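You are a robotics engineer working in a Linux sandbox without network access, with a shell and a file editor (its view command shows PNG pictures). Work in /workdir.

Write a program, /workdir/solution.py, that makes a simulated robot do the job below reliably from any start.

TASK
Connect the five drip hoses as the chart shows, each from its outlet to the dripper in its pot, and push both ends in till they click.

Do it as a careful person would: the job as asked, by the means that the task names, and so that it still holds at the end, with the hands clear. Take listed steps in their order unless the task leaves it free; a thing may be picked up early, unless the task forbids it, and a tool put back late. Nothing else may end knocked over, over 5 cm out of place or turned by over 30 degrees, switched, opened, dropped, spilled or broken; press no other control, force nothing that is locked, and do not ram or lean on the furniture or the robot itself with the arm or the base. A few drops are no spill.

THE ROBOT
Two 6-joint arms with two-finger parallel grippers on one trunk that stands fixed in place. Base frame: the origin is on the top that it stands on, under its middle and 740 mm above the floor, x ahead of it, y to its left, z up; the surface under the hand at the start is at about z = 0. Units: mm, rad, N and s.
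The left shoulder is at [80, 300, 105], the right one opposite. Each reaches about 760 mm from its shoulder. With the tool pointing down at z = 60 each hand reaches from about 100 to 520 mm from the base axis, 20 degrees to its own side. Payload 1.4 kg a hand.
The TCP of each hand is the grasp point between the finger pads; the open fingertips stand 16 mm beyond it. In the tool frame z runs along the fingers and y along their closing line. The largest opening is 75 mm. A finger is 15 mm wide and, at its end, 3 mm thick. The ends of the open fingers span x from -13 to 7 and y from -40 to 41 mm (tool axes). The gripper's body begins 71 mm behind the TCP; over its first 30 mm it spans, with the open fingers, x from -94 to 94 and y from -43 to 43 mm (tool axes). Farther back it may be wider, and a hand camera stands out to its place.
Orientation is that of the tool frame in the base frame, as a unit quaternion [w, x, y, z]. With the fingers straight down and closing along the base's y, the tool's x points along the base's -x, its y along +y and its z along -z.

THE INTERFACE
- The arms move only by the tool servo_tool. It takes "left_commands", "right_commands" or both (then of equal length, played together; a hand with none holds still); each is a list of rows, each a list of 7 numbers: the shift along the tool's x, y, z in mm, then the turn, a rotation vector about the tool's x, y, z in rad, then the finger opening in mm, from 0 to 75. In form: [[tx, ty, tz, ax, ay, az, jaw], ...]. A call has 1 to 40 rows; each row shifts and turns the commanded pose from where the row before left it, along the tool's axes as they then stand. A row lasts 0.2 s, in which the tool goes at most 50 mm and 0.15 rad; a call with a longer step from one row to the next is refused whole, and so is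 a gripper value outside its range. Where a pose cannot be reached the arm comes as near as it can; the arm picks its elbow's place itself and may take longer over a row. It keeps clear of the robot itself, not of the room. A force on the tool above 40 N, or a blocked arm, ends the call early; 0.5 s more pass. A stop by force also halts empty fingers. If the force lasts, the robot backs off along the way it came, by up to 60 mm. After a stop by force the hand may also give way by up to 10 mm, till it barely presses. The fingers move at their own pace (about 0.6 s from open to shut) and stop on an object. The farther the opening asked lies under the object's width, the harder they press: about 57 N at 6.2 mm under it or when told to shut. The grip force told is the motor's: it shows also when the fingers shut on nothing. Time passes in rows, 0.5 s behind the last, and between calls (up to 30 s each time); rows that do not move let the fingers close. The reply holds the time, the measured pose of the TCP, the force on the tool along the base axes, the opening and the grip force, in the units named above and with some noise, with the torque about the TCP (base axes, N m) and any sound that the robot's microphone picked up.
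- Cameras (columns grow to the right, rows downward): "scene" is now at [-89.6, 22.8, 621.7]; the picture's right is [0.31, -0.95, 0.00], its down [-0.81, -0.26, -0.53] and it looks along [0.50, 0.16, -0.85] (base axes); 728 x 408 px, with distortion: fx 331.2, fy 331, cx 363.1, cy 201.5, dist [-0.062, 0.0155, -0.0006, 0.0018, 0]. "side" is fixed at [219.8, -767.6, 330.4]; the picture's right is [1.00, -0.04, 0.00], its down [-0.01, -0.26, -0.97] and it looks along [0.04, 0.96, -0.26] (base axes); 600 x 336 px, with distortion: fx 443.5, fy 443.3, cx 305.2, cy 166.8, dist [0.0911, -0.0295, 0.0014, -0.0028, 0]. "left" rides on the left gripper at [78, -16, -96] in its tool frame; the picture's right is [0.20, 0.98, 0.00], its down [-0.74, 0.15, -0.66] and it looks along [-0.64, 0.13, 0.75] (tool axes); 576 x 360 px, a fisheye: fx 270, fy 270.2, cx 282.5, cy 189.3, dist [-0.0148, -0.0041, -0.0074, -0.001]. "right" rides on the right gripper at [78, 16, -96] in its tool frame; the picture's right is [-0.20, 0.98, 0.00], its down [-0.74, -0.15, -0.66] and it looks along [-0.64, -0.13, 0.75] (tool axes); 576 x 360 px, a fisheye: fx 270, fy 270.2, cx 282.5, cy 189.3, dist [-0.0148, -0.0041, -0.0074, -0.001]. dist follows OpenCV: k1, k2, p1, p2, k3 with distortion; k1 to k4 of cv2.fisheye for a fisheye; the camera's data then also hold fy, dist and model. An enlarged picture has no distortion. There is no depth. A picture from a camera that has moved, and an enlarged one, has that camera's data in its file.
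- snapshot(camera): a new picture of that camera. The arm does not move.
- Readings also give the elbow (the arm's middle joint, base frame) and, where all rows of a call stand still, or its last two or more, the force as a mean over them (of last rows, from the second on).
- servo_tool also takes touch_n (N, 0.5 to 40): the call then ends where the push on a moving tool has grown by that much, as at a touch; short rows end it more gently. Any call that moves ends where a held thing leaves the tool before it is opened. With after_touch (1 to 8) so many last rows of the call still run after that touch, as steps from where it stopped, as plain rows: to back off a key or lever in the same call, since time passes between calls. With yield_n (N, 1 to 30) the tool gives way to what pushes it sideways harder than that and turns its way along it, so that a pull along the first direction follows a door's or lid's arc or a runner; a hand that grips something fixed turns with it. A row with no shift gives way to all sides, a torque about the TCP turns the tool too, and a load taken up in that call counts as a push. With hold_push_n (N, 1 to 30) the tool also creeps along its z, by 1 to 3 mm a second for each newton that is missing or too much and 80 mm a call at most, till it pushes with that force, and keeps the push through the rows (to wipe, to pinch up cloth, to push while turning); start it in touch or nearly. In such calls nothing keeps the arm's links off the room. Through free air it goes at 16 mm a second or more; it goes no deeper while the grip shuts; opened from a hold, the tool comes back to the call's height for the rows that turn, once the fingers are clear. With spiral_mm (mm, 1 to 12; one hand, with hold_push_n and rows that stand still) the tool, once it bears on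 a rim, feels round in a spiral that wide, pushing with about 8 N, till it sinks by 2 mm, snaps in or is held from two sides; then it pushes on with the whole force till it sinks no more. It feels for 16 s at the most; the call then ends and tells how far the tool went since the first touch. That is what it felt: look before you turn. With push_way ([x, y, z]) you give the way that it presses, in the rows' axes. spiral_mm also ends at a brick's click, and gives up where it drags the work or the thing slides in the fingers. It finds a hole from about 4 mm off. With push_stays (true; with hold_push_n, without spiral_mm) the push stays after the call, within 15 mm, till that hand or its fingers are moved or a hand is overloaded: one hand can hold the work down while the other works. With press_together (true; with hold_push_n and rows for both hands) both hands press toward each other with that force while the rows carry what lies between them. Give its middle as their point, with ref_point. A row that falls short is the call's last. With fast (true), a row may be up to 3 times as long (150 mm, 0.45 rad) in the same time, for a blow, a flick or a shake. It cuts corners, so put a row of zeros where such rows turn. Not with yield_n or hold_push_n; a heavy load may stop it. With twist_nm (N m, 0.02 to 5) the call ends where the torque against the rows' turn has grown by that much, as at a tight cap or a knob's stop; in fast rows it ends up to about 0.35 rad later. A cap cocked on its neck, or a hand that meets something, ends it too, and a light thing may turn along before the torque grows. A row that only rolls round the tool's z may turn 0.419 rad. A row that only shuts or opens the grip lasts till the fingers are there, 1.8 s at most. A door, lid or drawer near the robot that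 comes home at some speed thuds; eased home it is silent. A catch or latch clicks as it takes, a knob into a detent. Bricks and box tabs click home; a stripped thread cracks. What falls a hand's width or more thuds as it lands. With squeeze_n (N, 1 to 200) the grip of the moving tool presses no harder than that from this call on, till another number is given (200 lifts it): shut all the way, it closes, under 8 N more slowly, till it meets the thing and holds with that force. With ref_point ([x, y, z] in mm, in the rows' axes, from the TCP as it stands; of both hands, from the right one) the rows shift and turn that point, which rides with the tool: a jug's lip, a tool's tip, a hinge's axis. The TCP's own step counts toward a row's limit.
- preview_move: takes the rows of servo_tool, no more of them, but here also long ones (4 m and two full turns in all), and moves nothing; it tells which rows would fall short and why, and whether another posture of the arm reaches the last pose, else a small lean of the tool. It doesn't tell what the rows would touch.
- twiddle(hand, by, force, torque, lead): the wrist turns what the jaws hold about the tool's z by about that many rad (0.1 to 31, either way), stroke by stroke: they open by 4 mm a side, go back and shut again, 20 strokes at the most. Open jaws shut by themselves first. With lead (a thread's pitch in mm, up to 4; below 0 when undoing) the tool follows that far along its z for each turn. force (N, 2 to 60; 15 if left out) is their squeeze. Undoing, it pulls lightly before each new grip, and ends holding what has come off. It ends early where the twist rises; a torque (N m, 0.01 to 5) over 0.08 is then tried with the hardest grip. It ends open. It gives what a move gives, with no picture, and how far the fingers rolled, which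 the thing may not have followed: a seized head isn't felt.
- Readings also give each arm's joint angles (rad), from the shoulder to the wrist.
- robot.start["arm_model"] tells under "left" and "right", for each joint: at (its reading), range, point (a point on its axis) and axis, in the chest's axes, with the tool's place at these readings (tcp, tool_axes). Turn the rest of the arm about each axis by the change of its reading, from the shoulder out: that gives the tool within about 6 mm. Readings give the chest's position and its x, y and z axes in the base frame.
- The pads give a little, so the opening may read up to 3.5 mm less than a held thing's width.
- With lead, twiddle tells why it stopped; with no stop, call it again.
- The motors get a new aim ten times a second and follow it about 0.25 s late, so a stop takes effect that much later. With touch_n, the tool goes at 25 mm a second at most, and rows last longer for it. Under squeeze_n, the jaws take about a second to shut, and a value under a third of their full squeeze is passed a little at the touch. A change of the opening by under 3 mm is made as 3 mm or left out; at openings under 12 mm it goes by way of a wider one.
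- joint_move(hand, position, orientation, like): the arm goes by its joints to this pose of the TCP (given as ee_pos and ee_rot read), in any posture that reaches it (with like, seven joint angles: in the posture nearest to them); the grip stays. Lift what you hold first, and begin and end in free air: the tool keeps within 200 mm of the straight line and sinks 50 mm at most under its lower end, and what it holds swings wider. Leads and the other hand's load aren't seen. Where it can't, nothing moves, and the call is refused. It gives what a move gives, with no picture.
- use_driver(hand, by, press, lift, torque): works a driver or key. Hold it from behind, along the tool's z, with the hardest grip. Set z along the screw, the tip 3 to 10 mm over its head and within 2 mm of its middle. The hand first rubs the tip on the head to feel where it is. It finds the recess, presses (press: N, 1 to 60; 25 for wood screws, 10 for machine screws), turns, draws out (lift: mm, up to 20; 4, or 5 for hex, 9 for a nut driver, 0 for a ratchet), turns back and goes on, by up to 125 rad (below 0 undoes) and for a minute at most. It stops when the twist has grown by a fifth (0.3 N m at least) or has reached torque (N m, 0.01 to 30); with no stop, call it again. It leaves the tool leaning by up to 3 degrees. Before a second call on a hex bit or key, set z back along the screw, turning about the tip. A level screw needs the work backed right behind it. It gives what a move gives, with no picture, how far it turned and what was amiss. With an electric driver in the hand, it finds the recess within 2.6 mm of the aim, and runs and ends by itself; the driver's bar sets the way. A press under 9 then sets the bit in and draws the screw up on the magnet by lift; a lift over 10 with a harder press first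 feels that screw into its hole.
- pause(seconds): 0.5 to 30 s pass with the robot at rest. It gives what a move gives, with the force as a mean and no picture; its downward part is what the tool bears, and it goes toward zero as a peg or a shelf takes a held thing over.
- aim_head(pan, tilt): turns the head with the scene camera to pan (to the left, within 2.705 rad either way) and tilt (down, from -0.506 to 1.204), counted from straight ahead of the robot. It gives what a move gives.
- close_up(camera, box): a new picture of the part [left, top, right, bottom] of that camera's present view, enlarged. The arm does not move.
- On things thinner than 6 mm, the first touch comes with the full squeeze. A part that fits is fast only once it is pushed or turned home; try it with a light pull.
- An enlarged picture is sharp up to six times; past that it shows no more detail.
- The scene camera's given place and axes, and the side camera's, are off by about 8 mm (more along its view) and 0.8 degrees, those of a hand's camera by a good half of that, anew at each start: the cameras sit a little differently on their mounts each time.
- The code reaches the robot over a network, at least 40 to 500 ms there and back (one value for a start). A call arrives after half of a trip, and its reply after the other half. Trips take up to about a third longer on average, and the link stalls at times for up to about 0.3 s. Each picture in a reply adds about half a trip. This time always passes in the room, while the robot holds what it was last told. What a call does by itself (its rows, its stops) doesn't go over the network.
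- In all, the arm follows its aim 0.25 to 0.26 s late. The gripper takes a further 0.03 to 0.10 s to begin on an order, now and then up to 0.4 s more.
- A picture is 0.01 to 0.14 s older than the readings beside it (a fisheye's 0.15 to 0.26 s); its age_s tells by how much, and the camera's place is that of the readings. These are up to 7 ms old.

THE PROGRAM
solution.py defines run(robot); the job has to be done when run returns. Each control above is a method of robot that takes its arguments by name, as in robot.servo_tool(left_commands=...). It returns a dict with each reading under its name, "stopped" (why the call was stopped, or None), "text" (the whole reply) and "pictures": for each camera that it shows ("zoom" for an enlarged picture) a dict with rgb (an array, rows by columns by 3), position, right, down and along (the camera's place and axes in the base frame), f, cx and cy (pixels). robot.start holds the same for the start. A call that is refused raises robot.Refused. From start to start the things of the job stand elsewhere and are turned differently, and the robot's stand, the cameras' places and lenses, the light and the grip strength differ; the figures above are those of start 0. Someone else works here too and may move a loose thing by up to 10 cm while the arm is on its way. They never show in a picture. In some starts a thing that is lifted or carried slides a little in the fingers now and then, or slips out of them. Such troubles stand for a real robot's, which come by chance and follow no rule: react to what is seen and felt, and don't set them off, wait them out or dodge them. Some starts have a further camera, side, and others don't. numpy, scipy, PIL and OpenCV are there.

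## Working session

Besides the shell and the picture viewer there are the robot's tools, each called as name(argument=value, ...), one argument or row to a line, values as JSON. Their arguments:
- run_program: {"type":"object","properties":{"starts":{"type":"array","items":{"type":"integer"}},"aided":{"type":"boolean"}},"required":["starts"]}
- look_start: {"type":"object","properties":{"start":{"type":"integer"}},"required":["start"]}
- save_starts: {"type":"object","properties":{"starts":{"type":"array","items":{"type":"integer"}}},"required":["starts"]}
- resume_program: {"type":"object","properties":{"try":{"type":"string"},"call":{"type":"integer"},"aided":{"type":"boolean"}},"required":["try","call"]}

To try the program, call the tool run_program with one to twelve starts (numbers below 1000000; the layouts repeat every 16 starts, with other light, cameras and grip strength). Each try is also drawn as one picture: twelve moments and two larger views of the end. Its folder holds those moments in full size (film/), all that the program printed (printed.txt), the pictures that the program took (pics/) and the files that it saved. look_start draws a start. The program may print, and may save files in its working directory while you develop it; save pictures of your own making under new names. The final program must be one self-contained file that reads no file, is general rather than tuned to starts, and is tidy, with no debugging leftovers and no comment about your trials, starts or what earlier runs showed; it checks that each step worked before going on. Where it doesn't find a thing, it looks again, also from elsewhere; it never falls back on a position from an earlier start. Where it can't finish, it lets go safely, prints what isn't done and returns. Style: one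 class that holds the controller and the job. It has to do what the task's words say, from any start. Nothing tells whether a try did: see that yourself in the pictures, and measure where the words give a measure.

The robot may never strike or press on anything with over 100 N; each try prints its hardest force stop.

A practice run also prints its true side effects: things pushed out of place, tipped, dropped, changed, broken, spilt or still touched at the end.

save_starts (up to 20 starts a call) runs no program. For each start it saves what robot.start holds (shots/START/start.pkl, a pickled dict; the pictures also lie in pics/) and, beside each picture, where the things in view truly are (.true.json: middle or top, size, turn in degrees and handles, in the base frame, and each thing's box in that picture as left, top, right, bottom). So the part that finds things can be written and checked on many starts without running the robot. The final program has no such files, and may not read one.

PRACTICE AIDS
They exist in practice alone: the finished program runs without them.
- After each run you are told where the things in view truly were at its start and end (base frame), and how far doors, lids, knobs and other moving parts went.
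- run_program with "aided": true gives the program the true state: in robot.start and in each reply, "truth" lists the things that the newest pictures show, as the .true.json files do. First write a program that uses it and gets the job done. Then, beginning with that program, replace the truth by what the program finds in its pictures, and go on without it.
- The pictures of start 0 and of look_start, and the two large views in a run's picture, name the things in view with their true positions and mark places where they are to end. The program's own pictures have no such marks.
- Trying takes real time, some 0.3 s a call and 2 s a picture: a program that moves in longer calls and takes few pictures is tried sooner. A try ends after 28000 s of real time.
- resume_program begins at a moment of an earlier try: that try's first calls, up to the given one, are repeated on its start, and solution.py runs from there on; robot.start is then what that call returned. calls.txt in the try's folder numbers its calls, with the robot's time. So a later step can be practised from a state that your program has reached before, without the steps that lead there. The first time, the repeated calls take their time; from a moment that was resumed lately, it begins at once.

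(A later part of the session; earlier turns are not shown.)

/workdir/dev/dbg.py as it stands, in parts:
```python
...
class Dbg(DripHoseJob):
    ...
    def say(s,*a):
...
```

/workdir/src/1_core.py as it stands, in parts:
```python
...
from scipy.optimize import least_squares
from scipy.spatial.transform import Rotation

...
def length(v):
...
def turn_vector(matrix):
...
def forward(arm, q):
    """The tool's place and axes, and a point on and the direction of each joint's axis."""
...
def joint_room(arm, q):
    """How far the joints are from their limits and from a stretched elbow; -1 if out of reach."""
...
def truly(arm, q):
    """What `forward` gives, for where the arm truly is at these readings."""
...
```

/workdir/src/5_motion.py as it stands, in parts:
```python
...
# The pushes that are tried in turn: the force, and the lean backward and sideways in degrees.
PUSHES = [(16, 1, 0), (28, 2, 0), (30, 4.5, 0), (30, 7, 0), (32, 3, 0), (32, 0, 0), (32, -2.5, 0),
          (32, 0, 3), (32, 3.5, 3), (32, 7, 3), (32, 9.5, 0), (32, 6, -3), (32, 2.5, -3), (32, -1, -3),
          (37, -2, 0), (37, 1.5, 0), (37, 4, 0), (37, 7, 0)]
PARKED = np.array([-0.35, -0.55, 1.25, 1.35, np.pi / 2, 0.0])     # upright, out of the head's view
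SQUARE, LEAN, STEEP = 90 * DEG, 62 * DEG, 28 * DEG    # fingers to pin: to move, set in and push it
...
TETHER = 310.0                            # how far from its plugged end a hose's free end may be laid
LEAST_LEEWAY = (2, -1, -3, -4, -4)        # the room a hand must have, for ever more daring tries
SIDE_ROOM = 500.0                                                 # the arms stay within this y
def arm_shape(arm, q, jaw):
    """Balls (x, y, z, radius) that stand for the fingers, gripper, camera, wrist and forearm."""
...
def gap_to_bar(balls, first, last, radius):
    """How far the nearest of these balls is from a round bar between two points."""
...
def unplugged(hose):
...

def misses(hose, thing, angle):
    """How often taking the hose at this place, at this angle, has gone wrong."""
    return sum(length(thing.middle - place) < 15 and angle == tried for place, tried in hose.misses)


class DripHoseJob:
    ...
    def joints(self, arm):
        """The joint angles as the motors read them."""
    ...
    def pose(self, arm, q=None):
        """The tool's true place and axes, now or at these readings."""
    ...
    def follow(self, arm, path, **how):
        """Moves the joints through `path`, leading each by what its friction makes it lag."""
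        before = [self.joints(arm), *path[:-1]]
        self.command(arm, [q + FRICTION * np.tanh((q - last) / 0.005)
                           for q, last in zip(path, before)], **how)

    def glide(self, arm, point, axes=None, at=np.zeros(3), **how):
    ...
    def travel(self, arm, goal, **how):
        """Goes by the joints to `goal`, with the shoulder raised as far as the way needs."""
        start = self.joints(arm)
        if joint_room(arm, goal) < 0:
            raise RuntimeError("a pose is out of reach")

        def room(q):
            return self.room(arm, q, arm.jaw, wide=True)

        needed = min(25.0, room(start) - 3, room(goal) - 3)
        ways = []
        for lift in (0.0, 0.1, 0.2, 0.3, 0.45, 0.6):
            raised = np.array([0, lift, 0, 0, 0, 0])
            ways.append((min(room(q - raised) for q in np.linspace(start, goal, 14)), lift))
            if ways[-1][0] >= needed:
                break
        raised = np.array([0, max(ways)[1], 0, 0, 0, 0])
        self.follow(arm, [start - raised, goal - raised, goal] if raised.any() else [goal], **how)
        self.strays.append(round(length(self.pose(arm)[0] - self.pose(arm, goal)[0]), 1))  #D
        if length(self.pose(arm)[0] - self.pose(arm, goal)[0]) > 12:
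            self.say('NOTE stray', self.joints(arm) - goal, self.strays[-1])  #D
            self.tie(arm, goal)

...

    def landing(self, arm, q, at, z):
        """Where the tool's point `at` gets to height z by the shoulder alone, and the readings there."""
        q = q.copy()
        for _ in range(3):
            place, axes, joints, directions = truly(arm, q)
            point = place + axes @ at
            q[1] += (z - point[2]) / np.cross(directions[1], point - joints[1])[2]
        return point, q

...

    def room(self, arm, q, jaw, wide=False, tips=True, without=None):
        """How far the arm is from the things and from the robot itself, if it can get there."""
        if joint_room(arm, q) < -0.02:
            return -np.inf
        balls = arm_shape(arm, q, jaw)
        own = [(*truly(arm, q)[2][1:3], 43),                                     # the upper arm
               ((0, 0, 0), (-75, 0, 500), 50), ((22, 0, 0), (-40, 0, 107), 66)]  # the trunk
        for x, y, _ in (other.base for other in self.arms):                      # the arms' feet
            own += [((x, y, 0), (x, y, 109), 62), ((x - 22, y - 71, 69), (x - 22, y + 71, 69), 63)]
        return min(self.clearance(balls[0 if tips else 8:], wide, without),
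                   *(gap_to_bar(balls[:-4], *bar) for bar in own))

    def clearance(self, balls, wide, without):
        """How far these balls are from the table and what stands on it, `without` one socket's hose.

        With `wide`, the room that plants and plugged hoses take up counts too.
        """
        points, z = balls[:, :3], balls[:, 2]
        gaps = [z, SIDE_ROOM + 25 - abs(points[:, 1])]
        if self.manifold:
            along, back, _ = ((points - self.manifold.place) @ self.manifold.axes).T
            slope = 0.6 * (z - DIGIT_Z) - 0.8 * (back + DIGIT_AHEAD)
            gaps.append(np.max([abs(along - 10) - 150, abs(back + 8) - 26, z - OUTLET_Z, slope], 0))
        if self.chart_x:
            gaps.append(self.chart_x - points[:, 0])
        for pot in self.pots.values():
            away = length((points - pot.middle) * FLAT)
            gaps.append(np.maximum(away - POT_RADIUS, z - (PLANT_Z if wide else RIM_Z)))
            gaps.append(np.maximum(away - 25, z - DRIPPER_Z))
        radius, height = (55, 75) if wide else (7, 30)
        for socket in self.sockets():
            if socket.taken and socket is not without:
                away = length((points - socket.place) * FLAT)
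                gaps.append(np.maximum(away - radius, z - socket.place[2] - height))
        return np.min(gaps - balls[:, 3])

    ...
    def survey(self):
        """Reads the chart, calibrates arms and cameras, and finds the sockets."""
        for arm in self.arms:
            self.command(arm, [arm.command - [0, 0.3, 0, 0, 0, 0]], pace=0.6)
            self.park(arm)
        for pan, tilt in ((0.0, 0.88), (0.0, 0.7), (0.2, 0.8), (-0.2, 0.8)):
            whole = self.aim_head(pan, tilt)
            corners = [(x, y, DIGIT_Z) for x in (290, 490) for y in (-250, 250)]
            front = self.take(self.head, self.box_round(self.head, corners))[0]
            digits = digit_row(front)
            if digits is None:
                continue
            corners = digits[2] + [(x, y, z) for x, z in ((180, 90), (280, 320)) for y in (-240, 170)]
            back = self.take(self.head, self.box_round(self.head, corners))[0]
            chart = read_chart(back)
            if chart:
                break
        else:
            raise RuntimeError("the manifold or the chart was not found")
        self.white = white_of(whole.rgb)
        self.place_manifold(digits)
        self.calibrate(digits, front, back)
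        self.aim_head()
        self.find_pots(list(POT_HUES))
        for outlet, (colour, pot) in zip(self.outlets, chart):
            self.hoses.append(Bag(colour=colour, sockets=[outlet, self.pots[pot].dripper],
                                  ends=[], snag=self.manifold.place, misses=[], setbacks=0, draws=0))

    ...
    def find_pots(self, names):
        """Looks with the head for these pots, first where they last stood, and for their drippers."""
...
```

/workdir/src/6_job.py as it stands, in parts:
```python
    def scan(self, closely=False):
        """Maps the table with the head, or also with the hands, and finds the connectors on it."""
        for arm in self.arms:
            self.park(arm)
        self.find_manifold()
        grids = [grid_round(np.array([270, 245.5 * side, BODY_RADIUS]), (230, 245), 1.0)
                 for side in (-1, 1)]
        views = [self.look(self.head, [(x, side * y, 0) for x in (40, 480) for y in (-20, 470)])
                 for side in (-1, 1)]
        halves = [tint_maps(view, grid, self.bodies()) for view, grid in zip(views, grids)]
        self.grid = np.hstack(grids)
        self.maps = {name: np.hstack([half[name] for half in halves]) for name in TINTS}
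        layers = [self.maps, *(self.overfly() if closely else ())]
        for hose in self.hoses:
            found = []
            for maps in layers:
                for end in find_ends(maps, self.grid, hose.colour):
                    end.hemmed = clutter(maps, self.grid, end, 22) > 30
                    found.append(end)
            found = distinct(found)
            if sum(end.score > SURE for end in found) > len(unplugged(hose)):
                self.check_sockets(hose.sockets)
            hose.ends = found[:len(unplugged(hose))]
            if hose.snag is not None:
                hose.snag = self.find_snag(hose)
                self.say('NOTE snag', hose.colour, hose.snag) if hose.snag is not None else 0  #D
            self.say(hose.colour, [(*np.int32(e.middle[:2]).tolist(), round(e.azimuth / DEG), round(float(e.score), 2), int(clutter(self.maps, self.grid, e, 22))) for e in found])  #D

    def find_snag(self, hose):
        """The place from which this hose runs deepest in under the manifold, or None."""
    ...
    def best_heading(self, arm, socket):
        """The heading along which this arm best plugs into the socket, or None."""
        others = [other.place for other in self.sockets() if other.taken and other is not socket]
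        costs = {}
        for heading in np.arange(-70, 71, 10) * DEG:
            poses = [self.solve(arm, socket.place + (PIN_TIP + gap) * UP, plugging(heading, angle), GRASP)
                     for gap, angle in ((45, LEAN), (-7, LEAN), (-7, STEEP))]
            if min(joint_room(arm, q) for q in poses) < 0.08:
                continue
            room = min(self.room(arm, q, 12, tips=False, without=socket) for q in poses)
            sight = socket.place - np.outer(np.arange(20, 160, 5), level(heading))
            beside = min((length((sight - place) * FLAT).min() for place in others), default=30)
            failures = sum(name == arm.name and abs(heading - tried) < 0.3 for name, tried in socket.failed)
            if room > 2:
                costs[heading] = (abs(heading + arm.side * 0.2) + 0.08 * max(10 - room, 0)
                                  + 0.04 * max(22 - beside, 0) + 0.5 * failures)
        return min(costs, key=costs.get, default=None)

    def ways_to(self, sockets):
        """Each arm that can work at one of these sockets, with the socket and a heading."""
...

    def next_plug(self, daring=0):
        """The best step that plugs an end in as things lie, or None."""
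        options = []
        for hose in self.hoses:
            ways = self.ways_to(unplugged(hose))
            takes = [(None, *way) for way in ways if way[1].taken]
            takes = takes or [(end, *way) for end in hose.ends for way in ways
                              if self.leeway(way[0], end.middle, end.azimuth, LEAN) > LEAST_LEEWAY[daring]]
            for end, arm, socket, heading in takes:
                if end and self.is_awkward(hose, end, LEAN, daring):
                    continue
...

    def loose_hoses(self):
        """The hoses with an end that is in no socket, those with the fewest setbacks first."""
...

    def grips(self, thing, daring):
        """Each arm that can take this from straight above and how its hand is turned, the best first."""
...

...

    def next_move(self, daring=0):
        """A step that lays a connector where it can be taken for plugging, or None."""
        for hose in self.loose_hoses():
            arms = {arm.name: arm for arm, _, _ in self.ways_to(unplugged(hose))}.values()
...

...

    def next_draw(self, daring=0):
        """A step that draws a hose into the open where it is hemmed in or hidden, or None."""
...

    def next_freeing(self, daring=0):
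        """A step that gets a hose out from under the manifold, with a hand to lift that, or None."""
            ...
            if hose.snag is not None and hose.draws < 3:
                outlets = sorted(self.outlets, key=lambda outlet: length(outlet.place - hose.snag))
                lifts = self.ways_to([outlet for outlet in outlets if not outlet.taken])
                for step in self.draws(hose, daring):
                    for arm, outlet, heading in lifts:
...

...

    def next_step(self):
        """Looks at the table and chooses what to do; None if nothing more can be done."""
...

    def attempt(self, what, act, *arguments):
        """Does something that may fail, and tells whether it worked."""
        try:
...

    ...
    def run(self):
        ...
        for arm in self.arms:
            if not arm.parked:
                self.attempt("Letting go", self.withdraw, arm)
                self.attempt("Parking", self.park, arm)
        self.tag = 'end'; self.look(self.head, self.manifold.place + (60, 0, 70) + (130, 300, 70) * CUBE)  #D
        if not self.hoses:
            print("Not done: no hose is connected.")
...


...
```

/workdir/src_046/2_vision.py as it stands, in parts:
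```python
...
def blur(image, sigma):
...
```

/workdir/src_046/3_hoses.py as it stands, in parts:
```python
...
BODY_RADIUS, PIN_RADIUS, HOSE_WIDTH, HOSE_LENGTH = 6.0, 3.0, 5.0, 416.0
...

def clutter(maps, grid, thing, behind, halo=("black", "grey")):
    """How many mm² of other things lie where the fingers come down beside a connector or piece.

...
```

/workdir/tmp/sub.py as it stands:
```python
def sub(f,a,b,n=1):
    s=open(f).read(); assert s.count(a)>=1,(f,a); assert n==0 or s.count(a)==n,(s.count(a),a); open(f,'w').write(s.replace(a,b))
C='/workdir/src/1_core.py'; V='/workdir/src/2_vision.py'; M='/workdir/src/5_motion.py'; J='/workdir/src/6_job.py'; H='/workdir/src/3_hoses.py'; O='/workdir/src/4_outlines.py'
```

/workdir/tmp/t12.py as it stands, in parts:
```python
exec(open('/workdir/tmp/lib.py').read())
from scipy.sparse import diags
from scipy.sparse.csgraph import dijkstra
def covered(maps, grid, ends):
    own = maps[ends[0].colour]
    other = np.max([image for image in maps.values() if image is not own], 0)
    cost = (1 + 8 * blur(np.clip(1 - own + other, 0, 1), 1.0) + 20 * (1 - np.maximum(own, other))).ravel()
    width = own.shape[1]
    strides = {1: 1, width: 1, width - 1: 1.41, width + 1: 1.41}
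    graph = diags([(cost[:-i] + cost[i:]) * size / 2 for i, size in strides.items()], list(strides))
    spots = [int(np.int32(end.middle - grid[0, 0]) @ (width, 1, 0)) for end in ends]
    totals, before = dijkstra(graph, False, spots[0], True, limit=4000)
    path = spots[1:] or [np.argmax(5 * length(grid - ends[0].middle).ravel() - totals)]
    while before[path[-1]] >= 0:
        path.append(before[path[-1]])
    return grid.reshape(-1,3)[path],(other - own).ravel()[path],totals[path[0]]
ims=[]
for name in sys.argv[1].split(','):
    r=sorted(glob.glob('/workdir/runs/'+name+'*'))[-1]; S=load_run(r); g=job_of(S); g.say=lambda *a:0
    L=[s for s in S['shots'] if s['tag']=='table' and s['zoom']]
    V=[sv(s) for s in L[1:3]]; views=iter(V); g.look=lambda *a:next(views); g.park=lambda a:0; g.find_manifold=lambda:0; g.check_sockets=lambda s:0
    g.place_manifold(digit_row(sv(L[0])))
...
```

View /workdir/tmp/a.png

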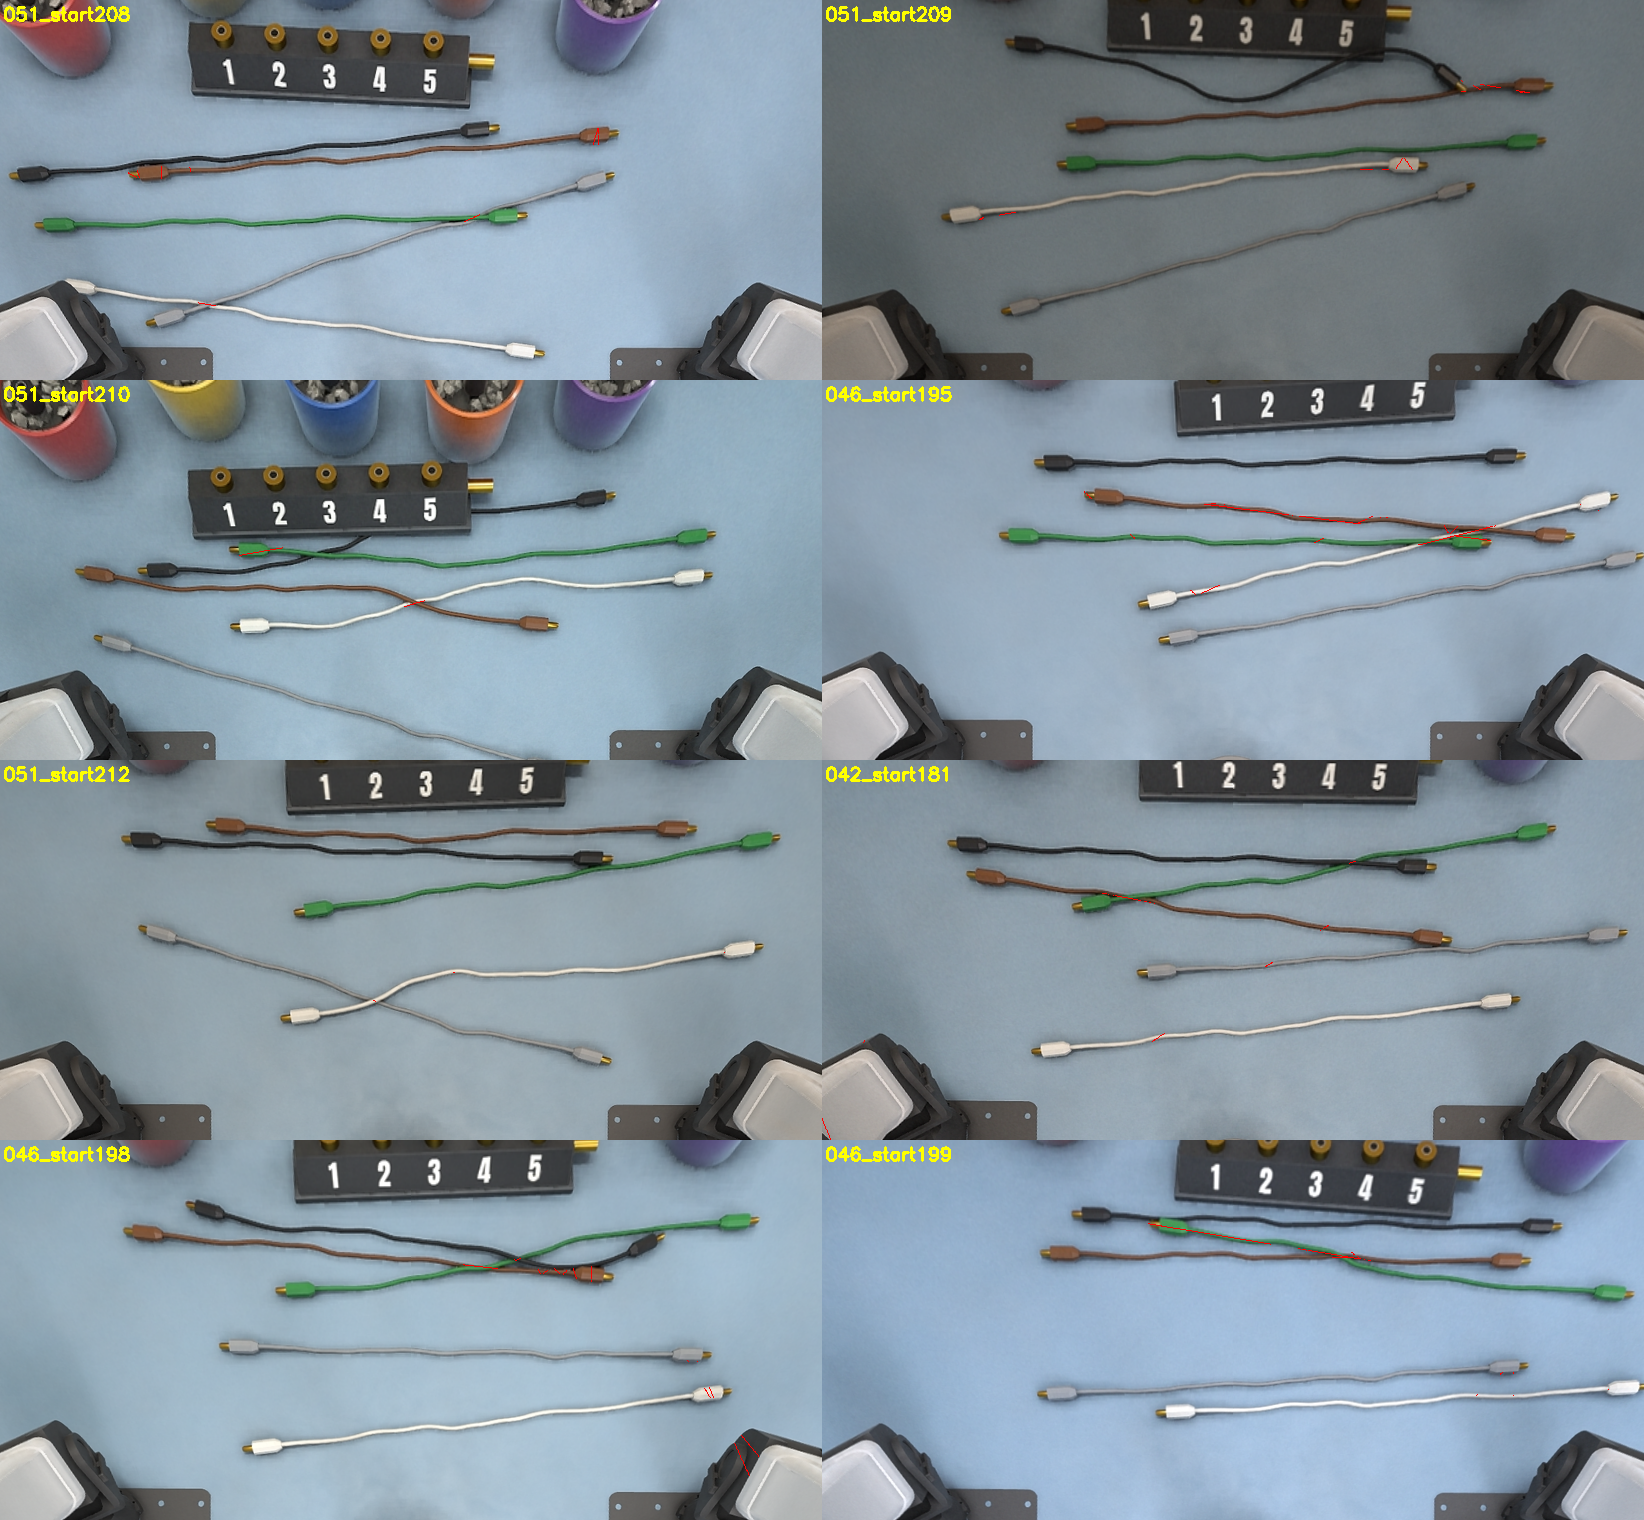

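```bash
cd /workdir && python3 - <<'P'
exec(open('tmp/sub.py').read())
sub(C,'from scipy.spatial','from scipy.sparse import diags\nfrom scipy.sparse.csgraph import dijkstra\nfrom scipy.spatial')
sub(H,'def clutter(','''def covered(maps, grid, ends):
    """For how many mm other hoses lie over the one with these ends, followed from the first."""
    own = maps[ends[0].colour]
    other = np.max([image for image in maps.values() if image is not own], 0)
    toll = (1 + 8 * blur(np.clip(1 - own + other, 0, 1), 1.0) + 20 * (1 - np.maximum(own, other))).ravel()
    width = own.shape[1]
    strides = {1: 1.0, width: 1.0, width - 1: 1.41, width + 1: 1.41}
    graph = diags([(toll[:-i] + toll[i:]) * size / 2 for i, size in strides.items()], list(strides))
    first, *path = (length(grid - end.middle).argmin() for end in ends)
    totals, before = dijkstra(graph, False, first, True, limit=4000)
    reach = np.minimum(length(grid - ends[0].middle).ravel(), HOSE_LENGTH - 20)
    path = path or [np.argmax(7 * reach - totals)]
    while before[path[-1]] >= 0:
        path.append(before[path[-1]])
    return int(((other - own).ravel()[path] > 0.5).sum())


def clutter(''')
sub(J,'''            if hose.snag is not None:
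                hose.snag = self.find_snag(hose)
''','''            is_lying = len(unplugged(hose)) == 2 and hose.ends
            hose.cover = covered(self.maps, self.grid, hose.ends) if is_lying else 0
            if hose.snag is not None:
                hose.snag = self.find_snag(hose)
''')
sub(J,"self.say(hose.colour, [","self.say(hose.colour, hose.cover, [")
sub(M,"ends=[], snag=self.manifold.place,","ends=[], cover=0, snag=self.manifold.place,")
# choosers take a list of hoses
sub(J,'def next_plug(self, daring=0):','def next_plug(self, hoses, daring):')
sub(J,'''        options = []
        for hose in self.hoses:
''','''        options = []
        for hose in hoses:
''')
s=open(J).read()
a=s.index('    def loose_hoses'); b=s.index('    def grips')
open(J,'w').write(s[:a]+s[b:])
sub(M,'''def misses(''','''def loose(hoses):
    """The hoses with an end that is in no socket, those with the fewest setbacks first."""
    return sorted((hose for hose in hoses if not any(socket.taken for socket in unplugged(hose))),
                  key=lambda hose: hose.setbacks + len(unplugged(hose)) / 3)


def misses(''')
sub(J,'self.loose_hoses()','loose(hoses)',0)
sub(J,'def next_move(self, daring=0):','def next_move(self, hoses, daring):')
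sub(J,'def next_draw(self, daring=0):','def next_draw(self, hoses, daring):')
sub(J,'def next_freeing(self, daring=0):','def next_freeing(self, hoses, daring):')
sub(J,'''                outlets = sorted(self.outlets, key=lambda outlet: length(outlet.place - hose.snag))
                lifts = self.ways_to([outlet for outlet in outlets if not outlet.taken])
''','''                lifts = self.ways_to(sorted(self.outlets, key=lambda outlet: length(outlet.place - hose.snag)))
''')
s=open(J).read()
a=s.index('    def next_step'); b=s.index('    def attempt')
s=s[:a]+'''    def turns(self):
        """Groups of hoses in the order in which to look for a step, each with how daring it may be.

        A hose that is begun gets finished, and the topmost come next: else they loop round each other.
        """
        left = [hose for hose in self.hoses if unplugged(hose)]
        begun = [hose for hose in left if hose.setbacks < 2 and any(socket.taken for socket in hose.sockets)]
        least = min(hose.cover for hose in left if hose not in begun or len(begun) == len(left))
        topmost = [hose for hose in left if hose in begun or hose.cover <= least + 1]
        return [(begun, 0), (topmost, 0), (topmost, 1), *((left, i) for i in range(len(LEAST_LEEWAY)))]

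    def next_step(self):
        """Looks at the table and chooses what to do; None if nothing more can be done."""
        self.tag = 'table'  #D
        self.scan()
        looked_closely = False
        for hoses, daring in self.turns():
            step = self.next_freeing(hoses, daring) or self.next_plug(hoses, daring)
            if step and step.act == self.plug and step.socket.pot:
                self.find_pots([step.socket.pot])
                step = self.next_plug(hoses, daring)
            step = step or self.next_move(hoses, daring)
            if not (step or looked_closely) and any(len(hose.ends) < len(unplugged(hose)) for hose in hoses):
                self.tag = 'fly'  #D
                self.scan(closely=True)
                looked_closely = True
                step = self.next_plug(hoses, daring) or self.next_move(hoses, daring)
            step = step or self.next_draw(hoses, daring)
            if step:
                return step
        return None

'''+s[b:]
open(J,'w').write(s)
sub(M,'LEAST_LEEWAY = (2, -1, -3, -4, -4) ','LEAST_LEEWAY = (2, -1, -4, -7, -10)')
s=open(M).read()
a=s.index('PUSHES = ['); b=s.index('PARKED =')
s=s[:a]+'''PUSHES = [(16, 1, 0), (28, 2, 0), (30, 4.5, 0), (30, 7, 0), (32, 3, 0), (33, 0, 0), (34, -2.5, 0),
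          (35, 0, 3), (35, 3.5, 3), (35, 7, 3), (35, 9.5, 0), (35, 6, -3), (35, 2.5, -3), (35, -1, -3),
          (42, 1.5, 0), (42, 4, 0), (42, -1.5, 0), (42, 7, 0), (48, 3.5, 0), (48, 0.5, 0)]
'''+s[b:]
a=s.index('    def room(self'); b=s.index('    def clearance(')
s=s[:a]+'''    def room(self, arm, q, jaw, wide=False, tips=True, without=None):
        """How far the arm is from the things and from the robot itself, if it can get there."""
        if joint_room(arm, q) < -0.02:
            return -np.inf
        balls = arm_shape(arm, q, jaw)
        return min(self.clearance(balls[0 if tips else 8:], wide, without), self.own_room(arm, q, balls))

    def own_room(self, arm, q, balls):
        """How far the hand, among the arm's balls, is from the robot itself."""
        bars = [(*truly(arm, q)[2][1:3], 43),                                     # the upper arm
                ((0, 0, 0), (-75, 0, 500), 50), ((22, 0, 0), (-40, 0, 107), 66)]  # the trunk
        for x, y, _ in (other.base for other in self.arms):                       # the arms' feet
            bars += [((x, y, 0), (x, y, 109), 62), ((x - 22, y - 71, 69), (x - 22, y + 71, 69), 63)]
        return min(gap_to_bar(balls[:-4], *bar) for bar in bars)

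'''+s[b:]
open(M,'w').write(s)
sub(J,'''            if room > 2:
                costs[heading] = (abs(heading + arm.side * 0.2) + 0.08 * max(10 - room, 0)
''','''            if room > 2:
                own = self.own_room(arm, poses[1], arm_shape(arm, poses[1], 12))
                costs[heading] = (abs(heading + arm.side * 0.2) + 0.08 * max(10 - room, 0) + 0.04 * max(55 - own, 0)
''')
sub(M,'''        """Moves the joints through `path`, leading each by what its friction makes it lag."""
''','''        """Moves the joints through `path`, leading each by what its friction makes it lag."""
        if self.strayed(arm, arm.command) > 25:
            self.say('NOTE resync', self.joints(arm) - arm.command, self.strayed(arm, arm.command))  #D
            self.tie(arm, self.joints(arm))
''')
s=open(M).read()
a=s.index('        self.strays.append'); b=s.index('    def landing(')
s=s[:a]+'''        off = length(self.pose(arm)[0] - self.pose(arm, goal)[0])
        self.strays.append(round(off, 1))  #D
        if off > 12:
            self.say('NOTE stray', self.joints(arm) - goal, self.strays[-1])  #D
            self.tie(arm, goal if off < 45 else self.joints(arm))
        if off >= 45:
            raise RuntimeError(f"the {arm.name} arm was held back")

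    def strayed(self, arm, q):
        """How far the tool is from where it would be at q, with 0.1 rad counting as 20 mm."""
        (place, axes), (goal, turned) = self.pose(arm), self.pose(arm, q)
        return max(length(goal - place), 200 * length(turn_vector(axes.T @ turned)))

    def tie(self, arm, q):
        """Sets the command outright to q, close by: the rows only ever shift it, so it may stray."""
        place, axes = forward(arm, q)[:2]
        try:
            self.reply = self.robot.joint_move(
                hand=arm.name, position=place.tolist(), like=np.insert(q, 2, 0).tolist(),
                orientation=np.roll(Rotation.from_matrix(axes).as_quat(), 1).tolist())
            arm.command = q
        except self.robot.Refused:
            arm.command = self.joints(arm)

'''+s[b:]
open(M,'w').write(s)
sub(M,'''        if not arm.parked:
            self.travel(arm, PARKED)
            self.tie(arm, PARKED)
''','''        if not arm.parked:
            if not any(self.attempt("Parking", self.travel, arm, PARKED) for _ in range(3)):
                raise RuntimeError(f"the {arm.name} arm cannot be parked")
            self.tie(arm, PARKED)
''')
P
grep -n "hose in begun\|not in begun" src/6_job.py; python3 tmp/show.py 051_start210 6 260 set '-34:-10'
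```

```text
487:        least = min(hose.cover for hose in left if hose not in begun or len(begun) == len(left))
488:        topmost = [hose for hose in left if hose in begun or hose.cover <= least + 1]
```

View /workdir/tmp/a.png

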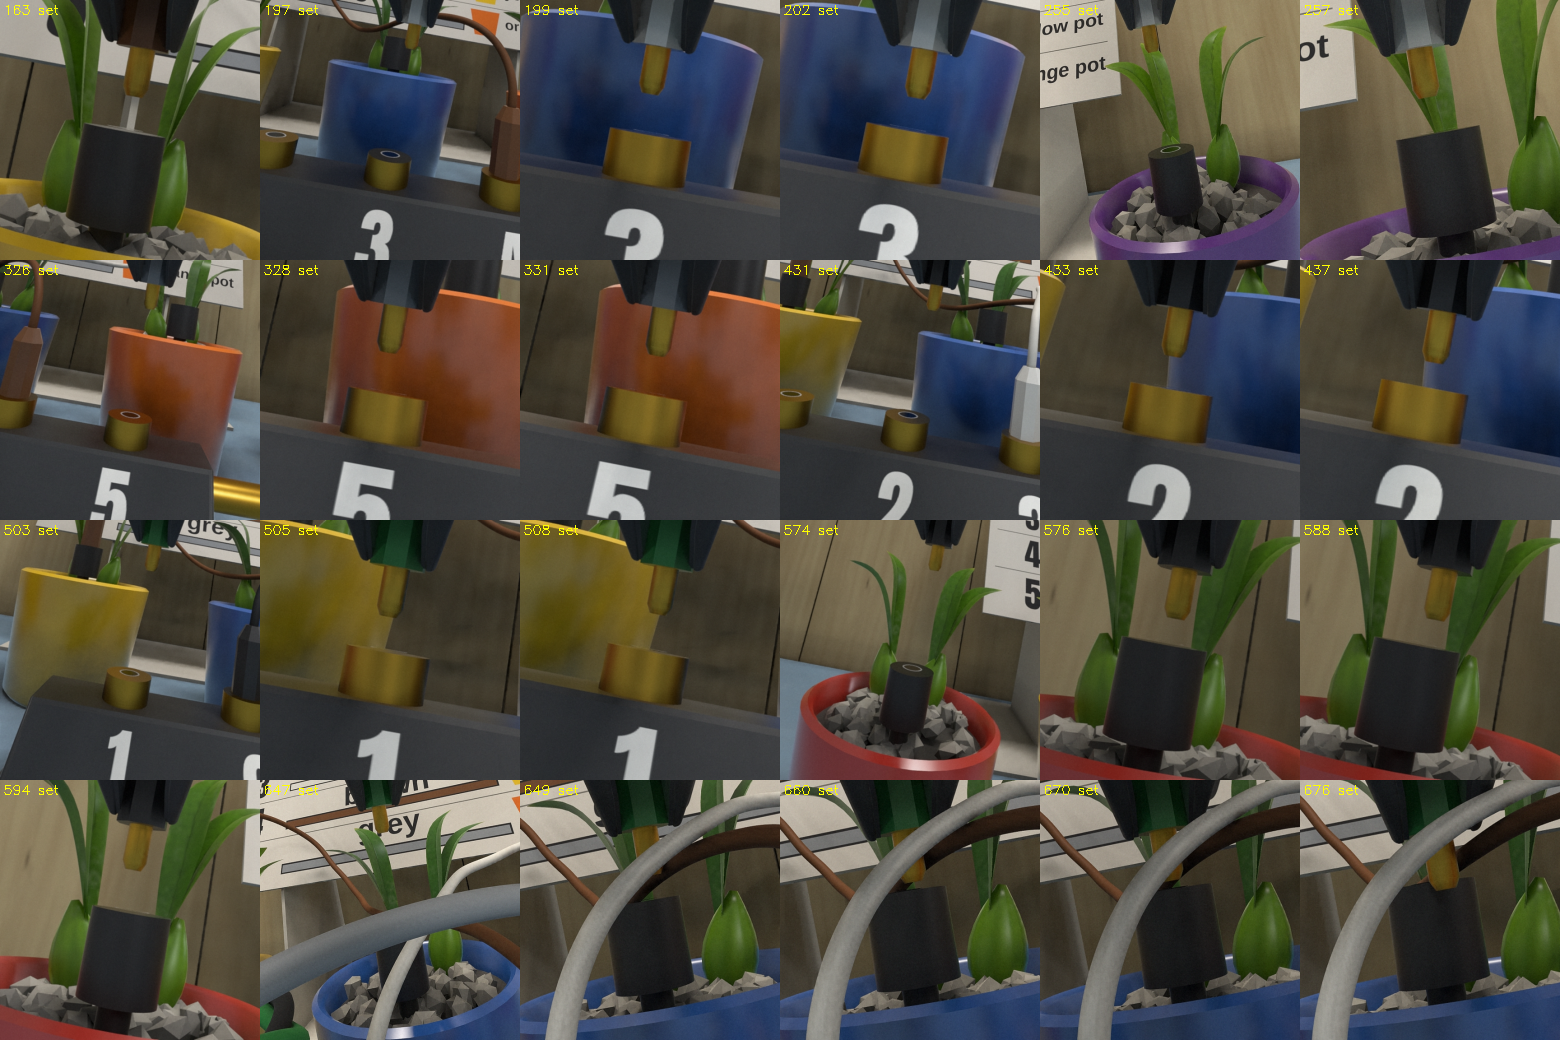

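```bash
cd /workdir; ls; wc -l src/*; cat dev/mk.sh; cat dev/x7.py; cat dev/dbg.py
```

```text
__pycache__
dev
pics
runs
shots
solution.py
src
src_031
src_042
src_046
start0
tmp
  145 src/1_core.py
  240 src/2_vision.py
  164 src/3_hoses.py
   79 src/4_outlines.py
  517 src/5_motion.py
  558 src/6_job.py
 1703 total
#!/bin/bash
cd /workdir; if [ $# -gt 0 ]; then cat src/*.py dev/dbg.py "$@" > solution.py; else cat src/*.py | grep -v '#D$' > solution.py; fi; python3 -m py_compile solution.py
def run(robot):
    g=Dbg(robot)
    try: g.run()
    except Exception: g.say(traceback.format_exc()); print(traceback.format_exc()[-300:])
    g.dump()


# ---------------- development only ----------------
import pickle,time,traceback
np.set_printoptions(precision=1,suppress=True,linewidth=170)
class Dbg(DripHoseJob):
    def __init__(s,robot):
        s.log=open('log.txt','w'); s.shots=[]; s.strays=[]; s.T={}; s.ncall=0
        class P:
            start=robot.start; Refused=robot.Refused
            def __getattr__(_,n):
                def f(**k):
                    r=getattr(robot,n)(**k); s.ncall+=1
                    if r.get('stopped') or r.get('heard'): s.say('!!',n,r.get('stopped'),r.get('heard'))
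                    if 'truth' in r and r.get('pictures'): s.truth=r['truth']
                    return r
                return f
        if 'left' not in robot.start.get('pictures',{}) or 'arm_model' not in robot.start:
            d=pickle.load(open('/workdir/shots/0/start.pkl','rb')); robot.start['arm_model']=d['arm_model']; robot.start['pictures']=d['pictures']
            if 'left_ee_pos' not in robot.start: r=robot.pause(seconds=.5); robot.start.update({k:v for k,v in r.items() if k!='pictures'})
            robot.start['chest position']=robot.start.get('chest position',d['chest position'])
        super().__init__(P())
    def restore(s,run,plugged=()):
        S=pickle.load(open(f'/workdir/runs/{run}/state.pkl','rb'))
        for a,b in zip(s.arms,S['arms']): vars(a).update({k:b[k] for k in ('shift','bias','sag','mount','eye','gaze')})
        s.head.mount=S['head']; s.manifold=S['manifold']; s.pots=S['pots']; s.hoses=S['hoses']; s.white=S['white']; s.chart_x=S['chart_x']
        for h in s.hoses:
            h.misses=[]; h.snag=s.manifold.place; h.draws=0; h.setbacks=0
            for k in h.sockets: k.plugged=k.taken=k.name in plugged; k.failed=[]
        s.outlets=[h.sockets[0] for h in s.hoses]
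        for a in s.arms:
            if abs(s.joints(a)-PARKED).max()<.05: a.command=PARKED; a.parked=True
        s.aim_head()
        for a in s.arms: s.take(a)
    def note(s,arm,tag,goal,at=None):
        p,R=s.pose(arm); at=GRASP if at is None else at
        s.say(tag,'off',p+R@at-goal,'w',s.reply[arm.name+'_grip_width'],'F',s.reply[arm.name+'_wrist_force'])
    def say(s,*a):
        print('[%d %.0f]'%(s.ncall,s.reply['t']),*a,file=s.log,flush=True)
        s.nfail=getattr(s,'nfail',0)+(a[0]=='FAIL'); s.nstep=getattr(s,'nstep',0)+(a[0]=='==')
        if a[0]=='==' and (s.nfail>=getattr(s,'maxfail',5) or s.nstep>20): raise KeyError('dev abort')
    def take(s,camera,box=None):
        v,q=super().take(camera,box); c=s.corrected(camera,v,q)
        s.shots.append(dict(n=s.ncall,cam=camera.name,zoom=box is not None,raw={k:x for k,x in vars(v).items() if k!='rgb'},q=q,place=c.place,axes=c.axes,tool=None if q is None else s.pose(camera,q),truth=getattr(s,'truth',None),tag=getattr(s,'tag','')))
        return v,q
    def adjust(s,*a):
        pickle.dump((a[0],[(c.name,vars(v),q) for c,v,q in a[1]],[(f[0].name,vars(f[1]),*f[2:]) for f in a[2]]),open('adjust.pkl','wb')) if getattr(s,'keep',0) else 0
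        t=time.process_time(); super().adjust(*a); s.say('adjust %.1fs'%(time.process_time()-t),'head',s.head.mount[:3],s.head.mount[3:]/DEG,'manifold',s.manifold.place)
        for m in s.arms: s.say(m.name,m.shift,m.bias/DEG,m.sag*1000,m.mount[:3],m.mount[3:]/DEG)
    def dump(s):
        pickle.dump(dict(strays=s.strays,shots=s.shots,arms=[{k:v for k,v in vars(a).items() if k!='view'} for a in s.arms],head=s.head.mount,manifold=s.manifold,pots=s.pots,hoses=s.hoses,white=s.white,chart_x=s.chart_x),open('state.pkl','wb'))
    def conns(s,colour=None): return [t for t in s.truth if t['name'].endswith('connector') and (colour is None or t['name'].startswith(colour))]
    def true(s,arm,go=True):
        if not go or not hasattr(s,'truth'): return ''
        s.take(arm); p,R=s.pose(arm); g=p+R@GRASP
        return [(t['tilt'],t['centre']) for t in s.conns() if length(np.array(t['centre'])-g)<30]
```

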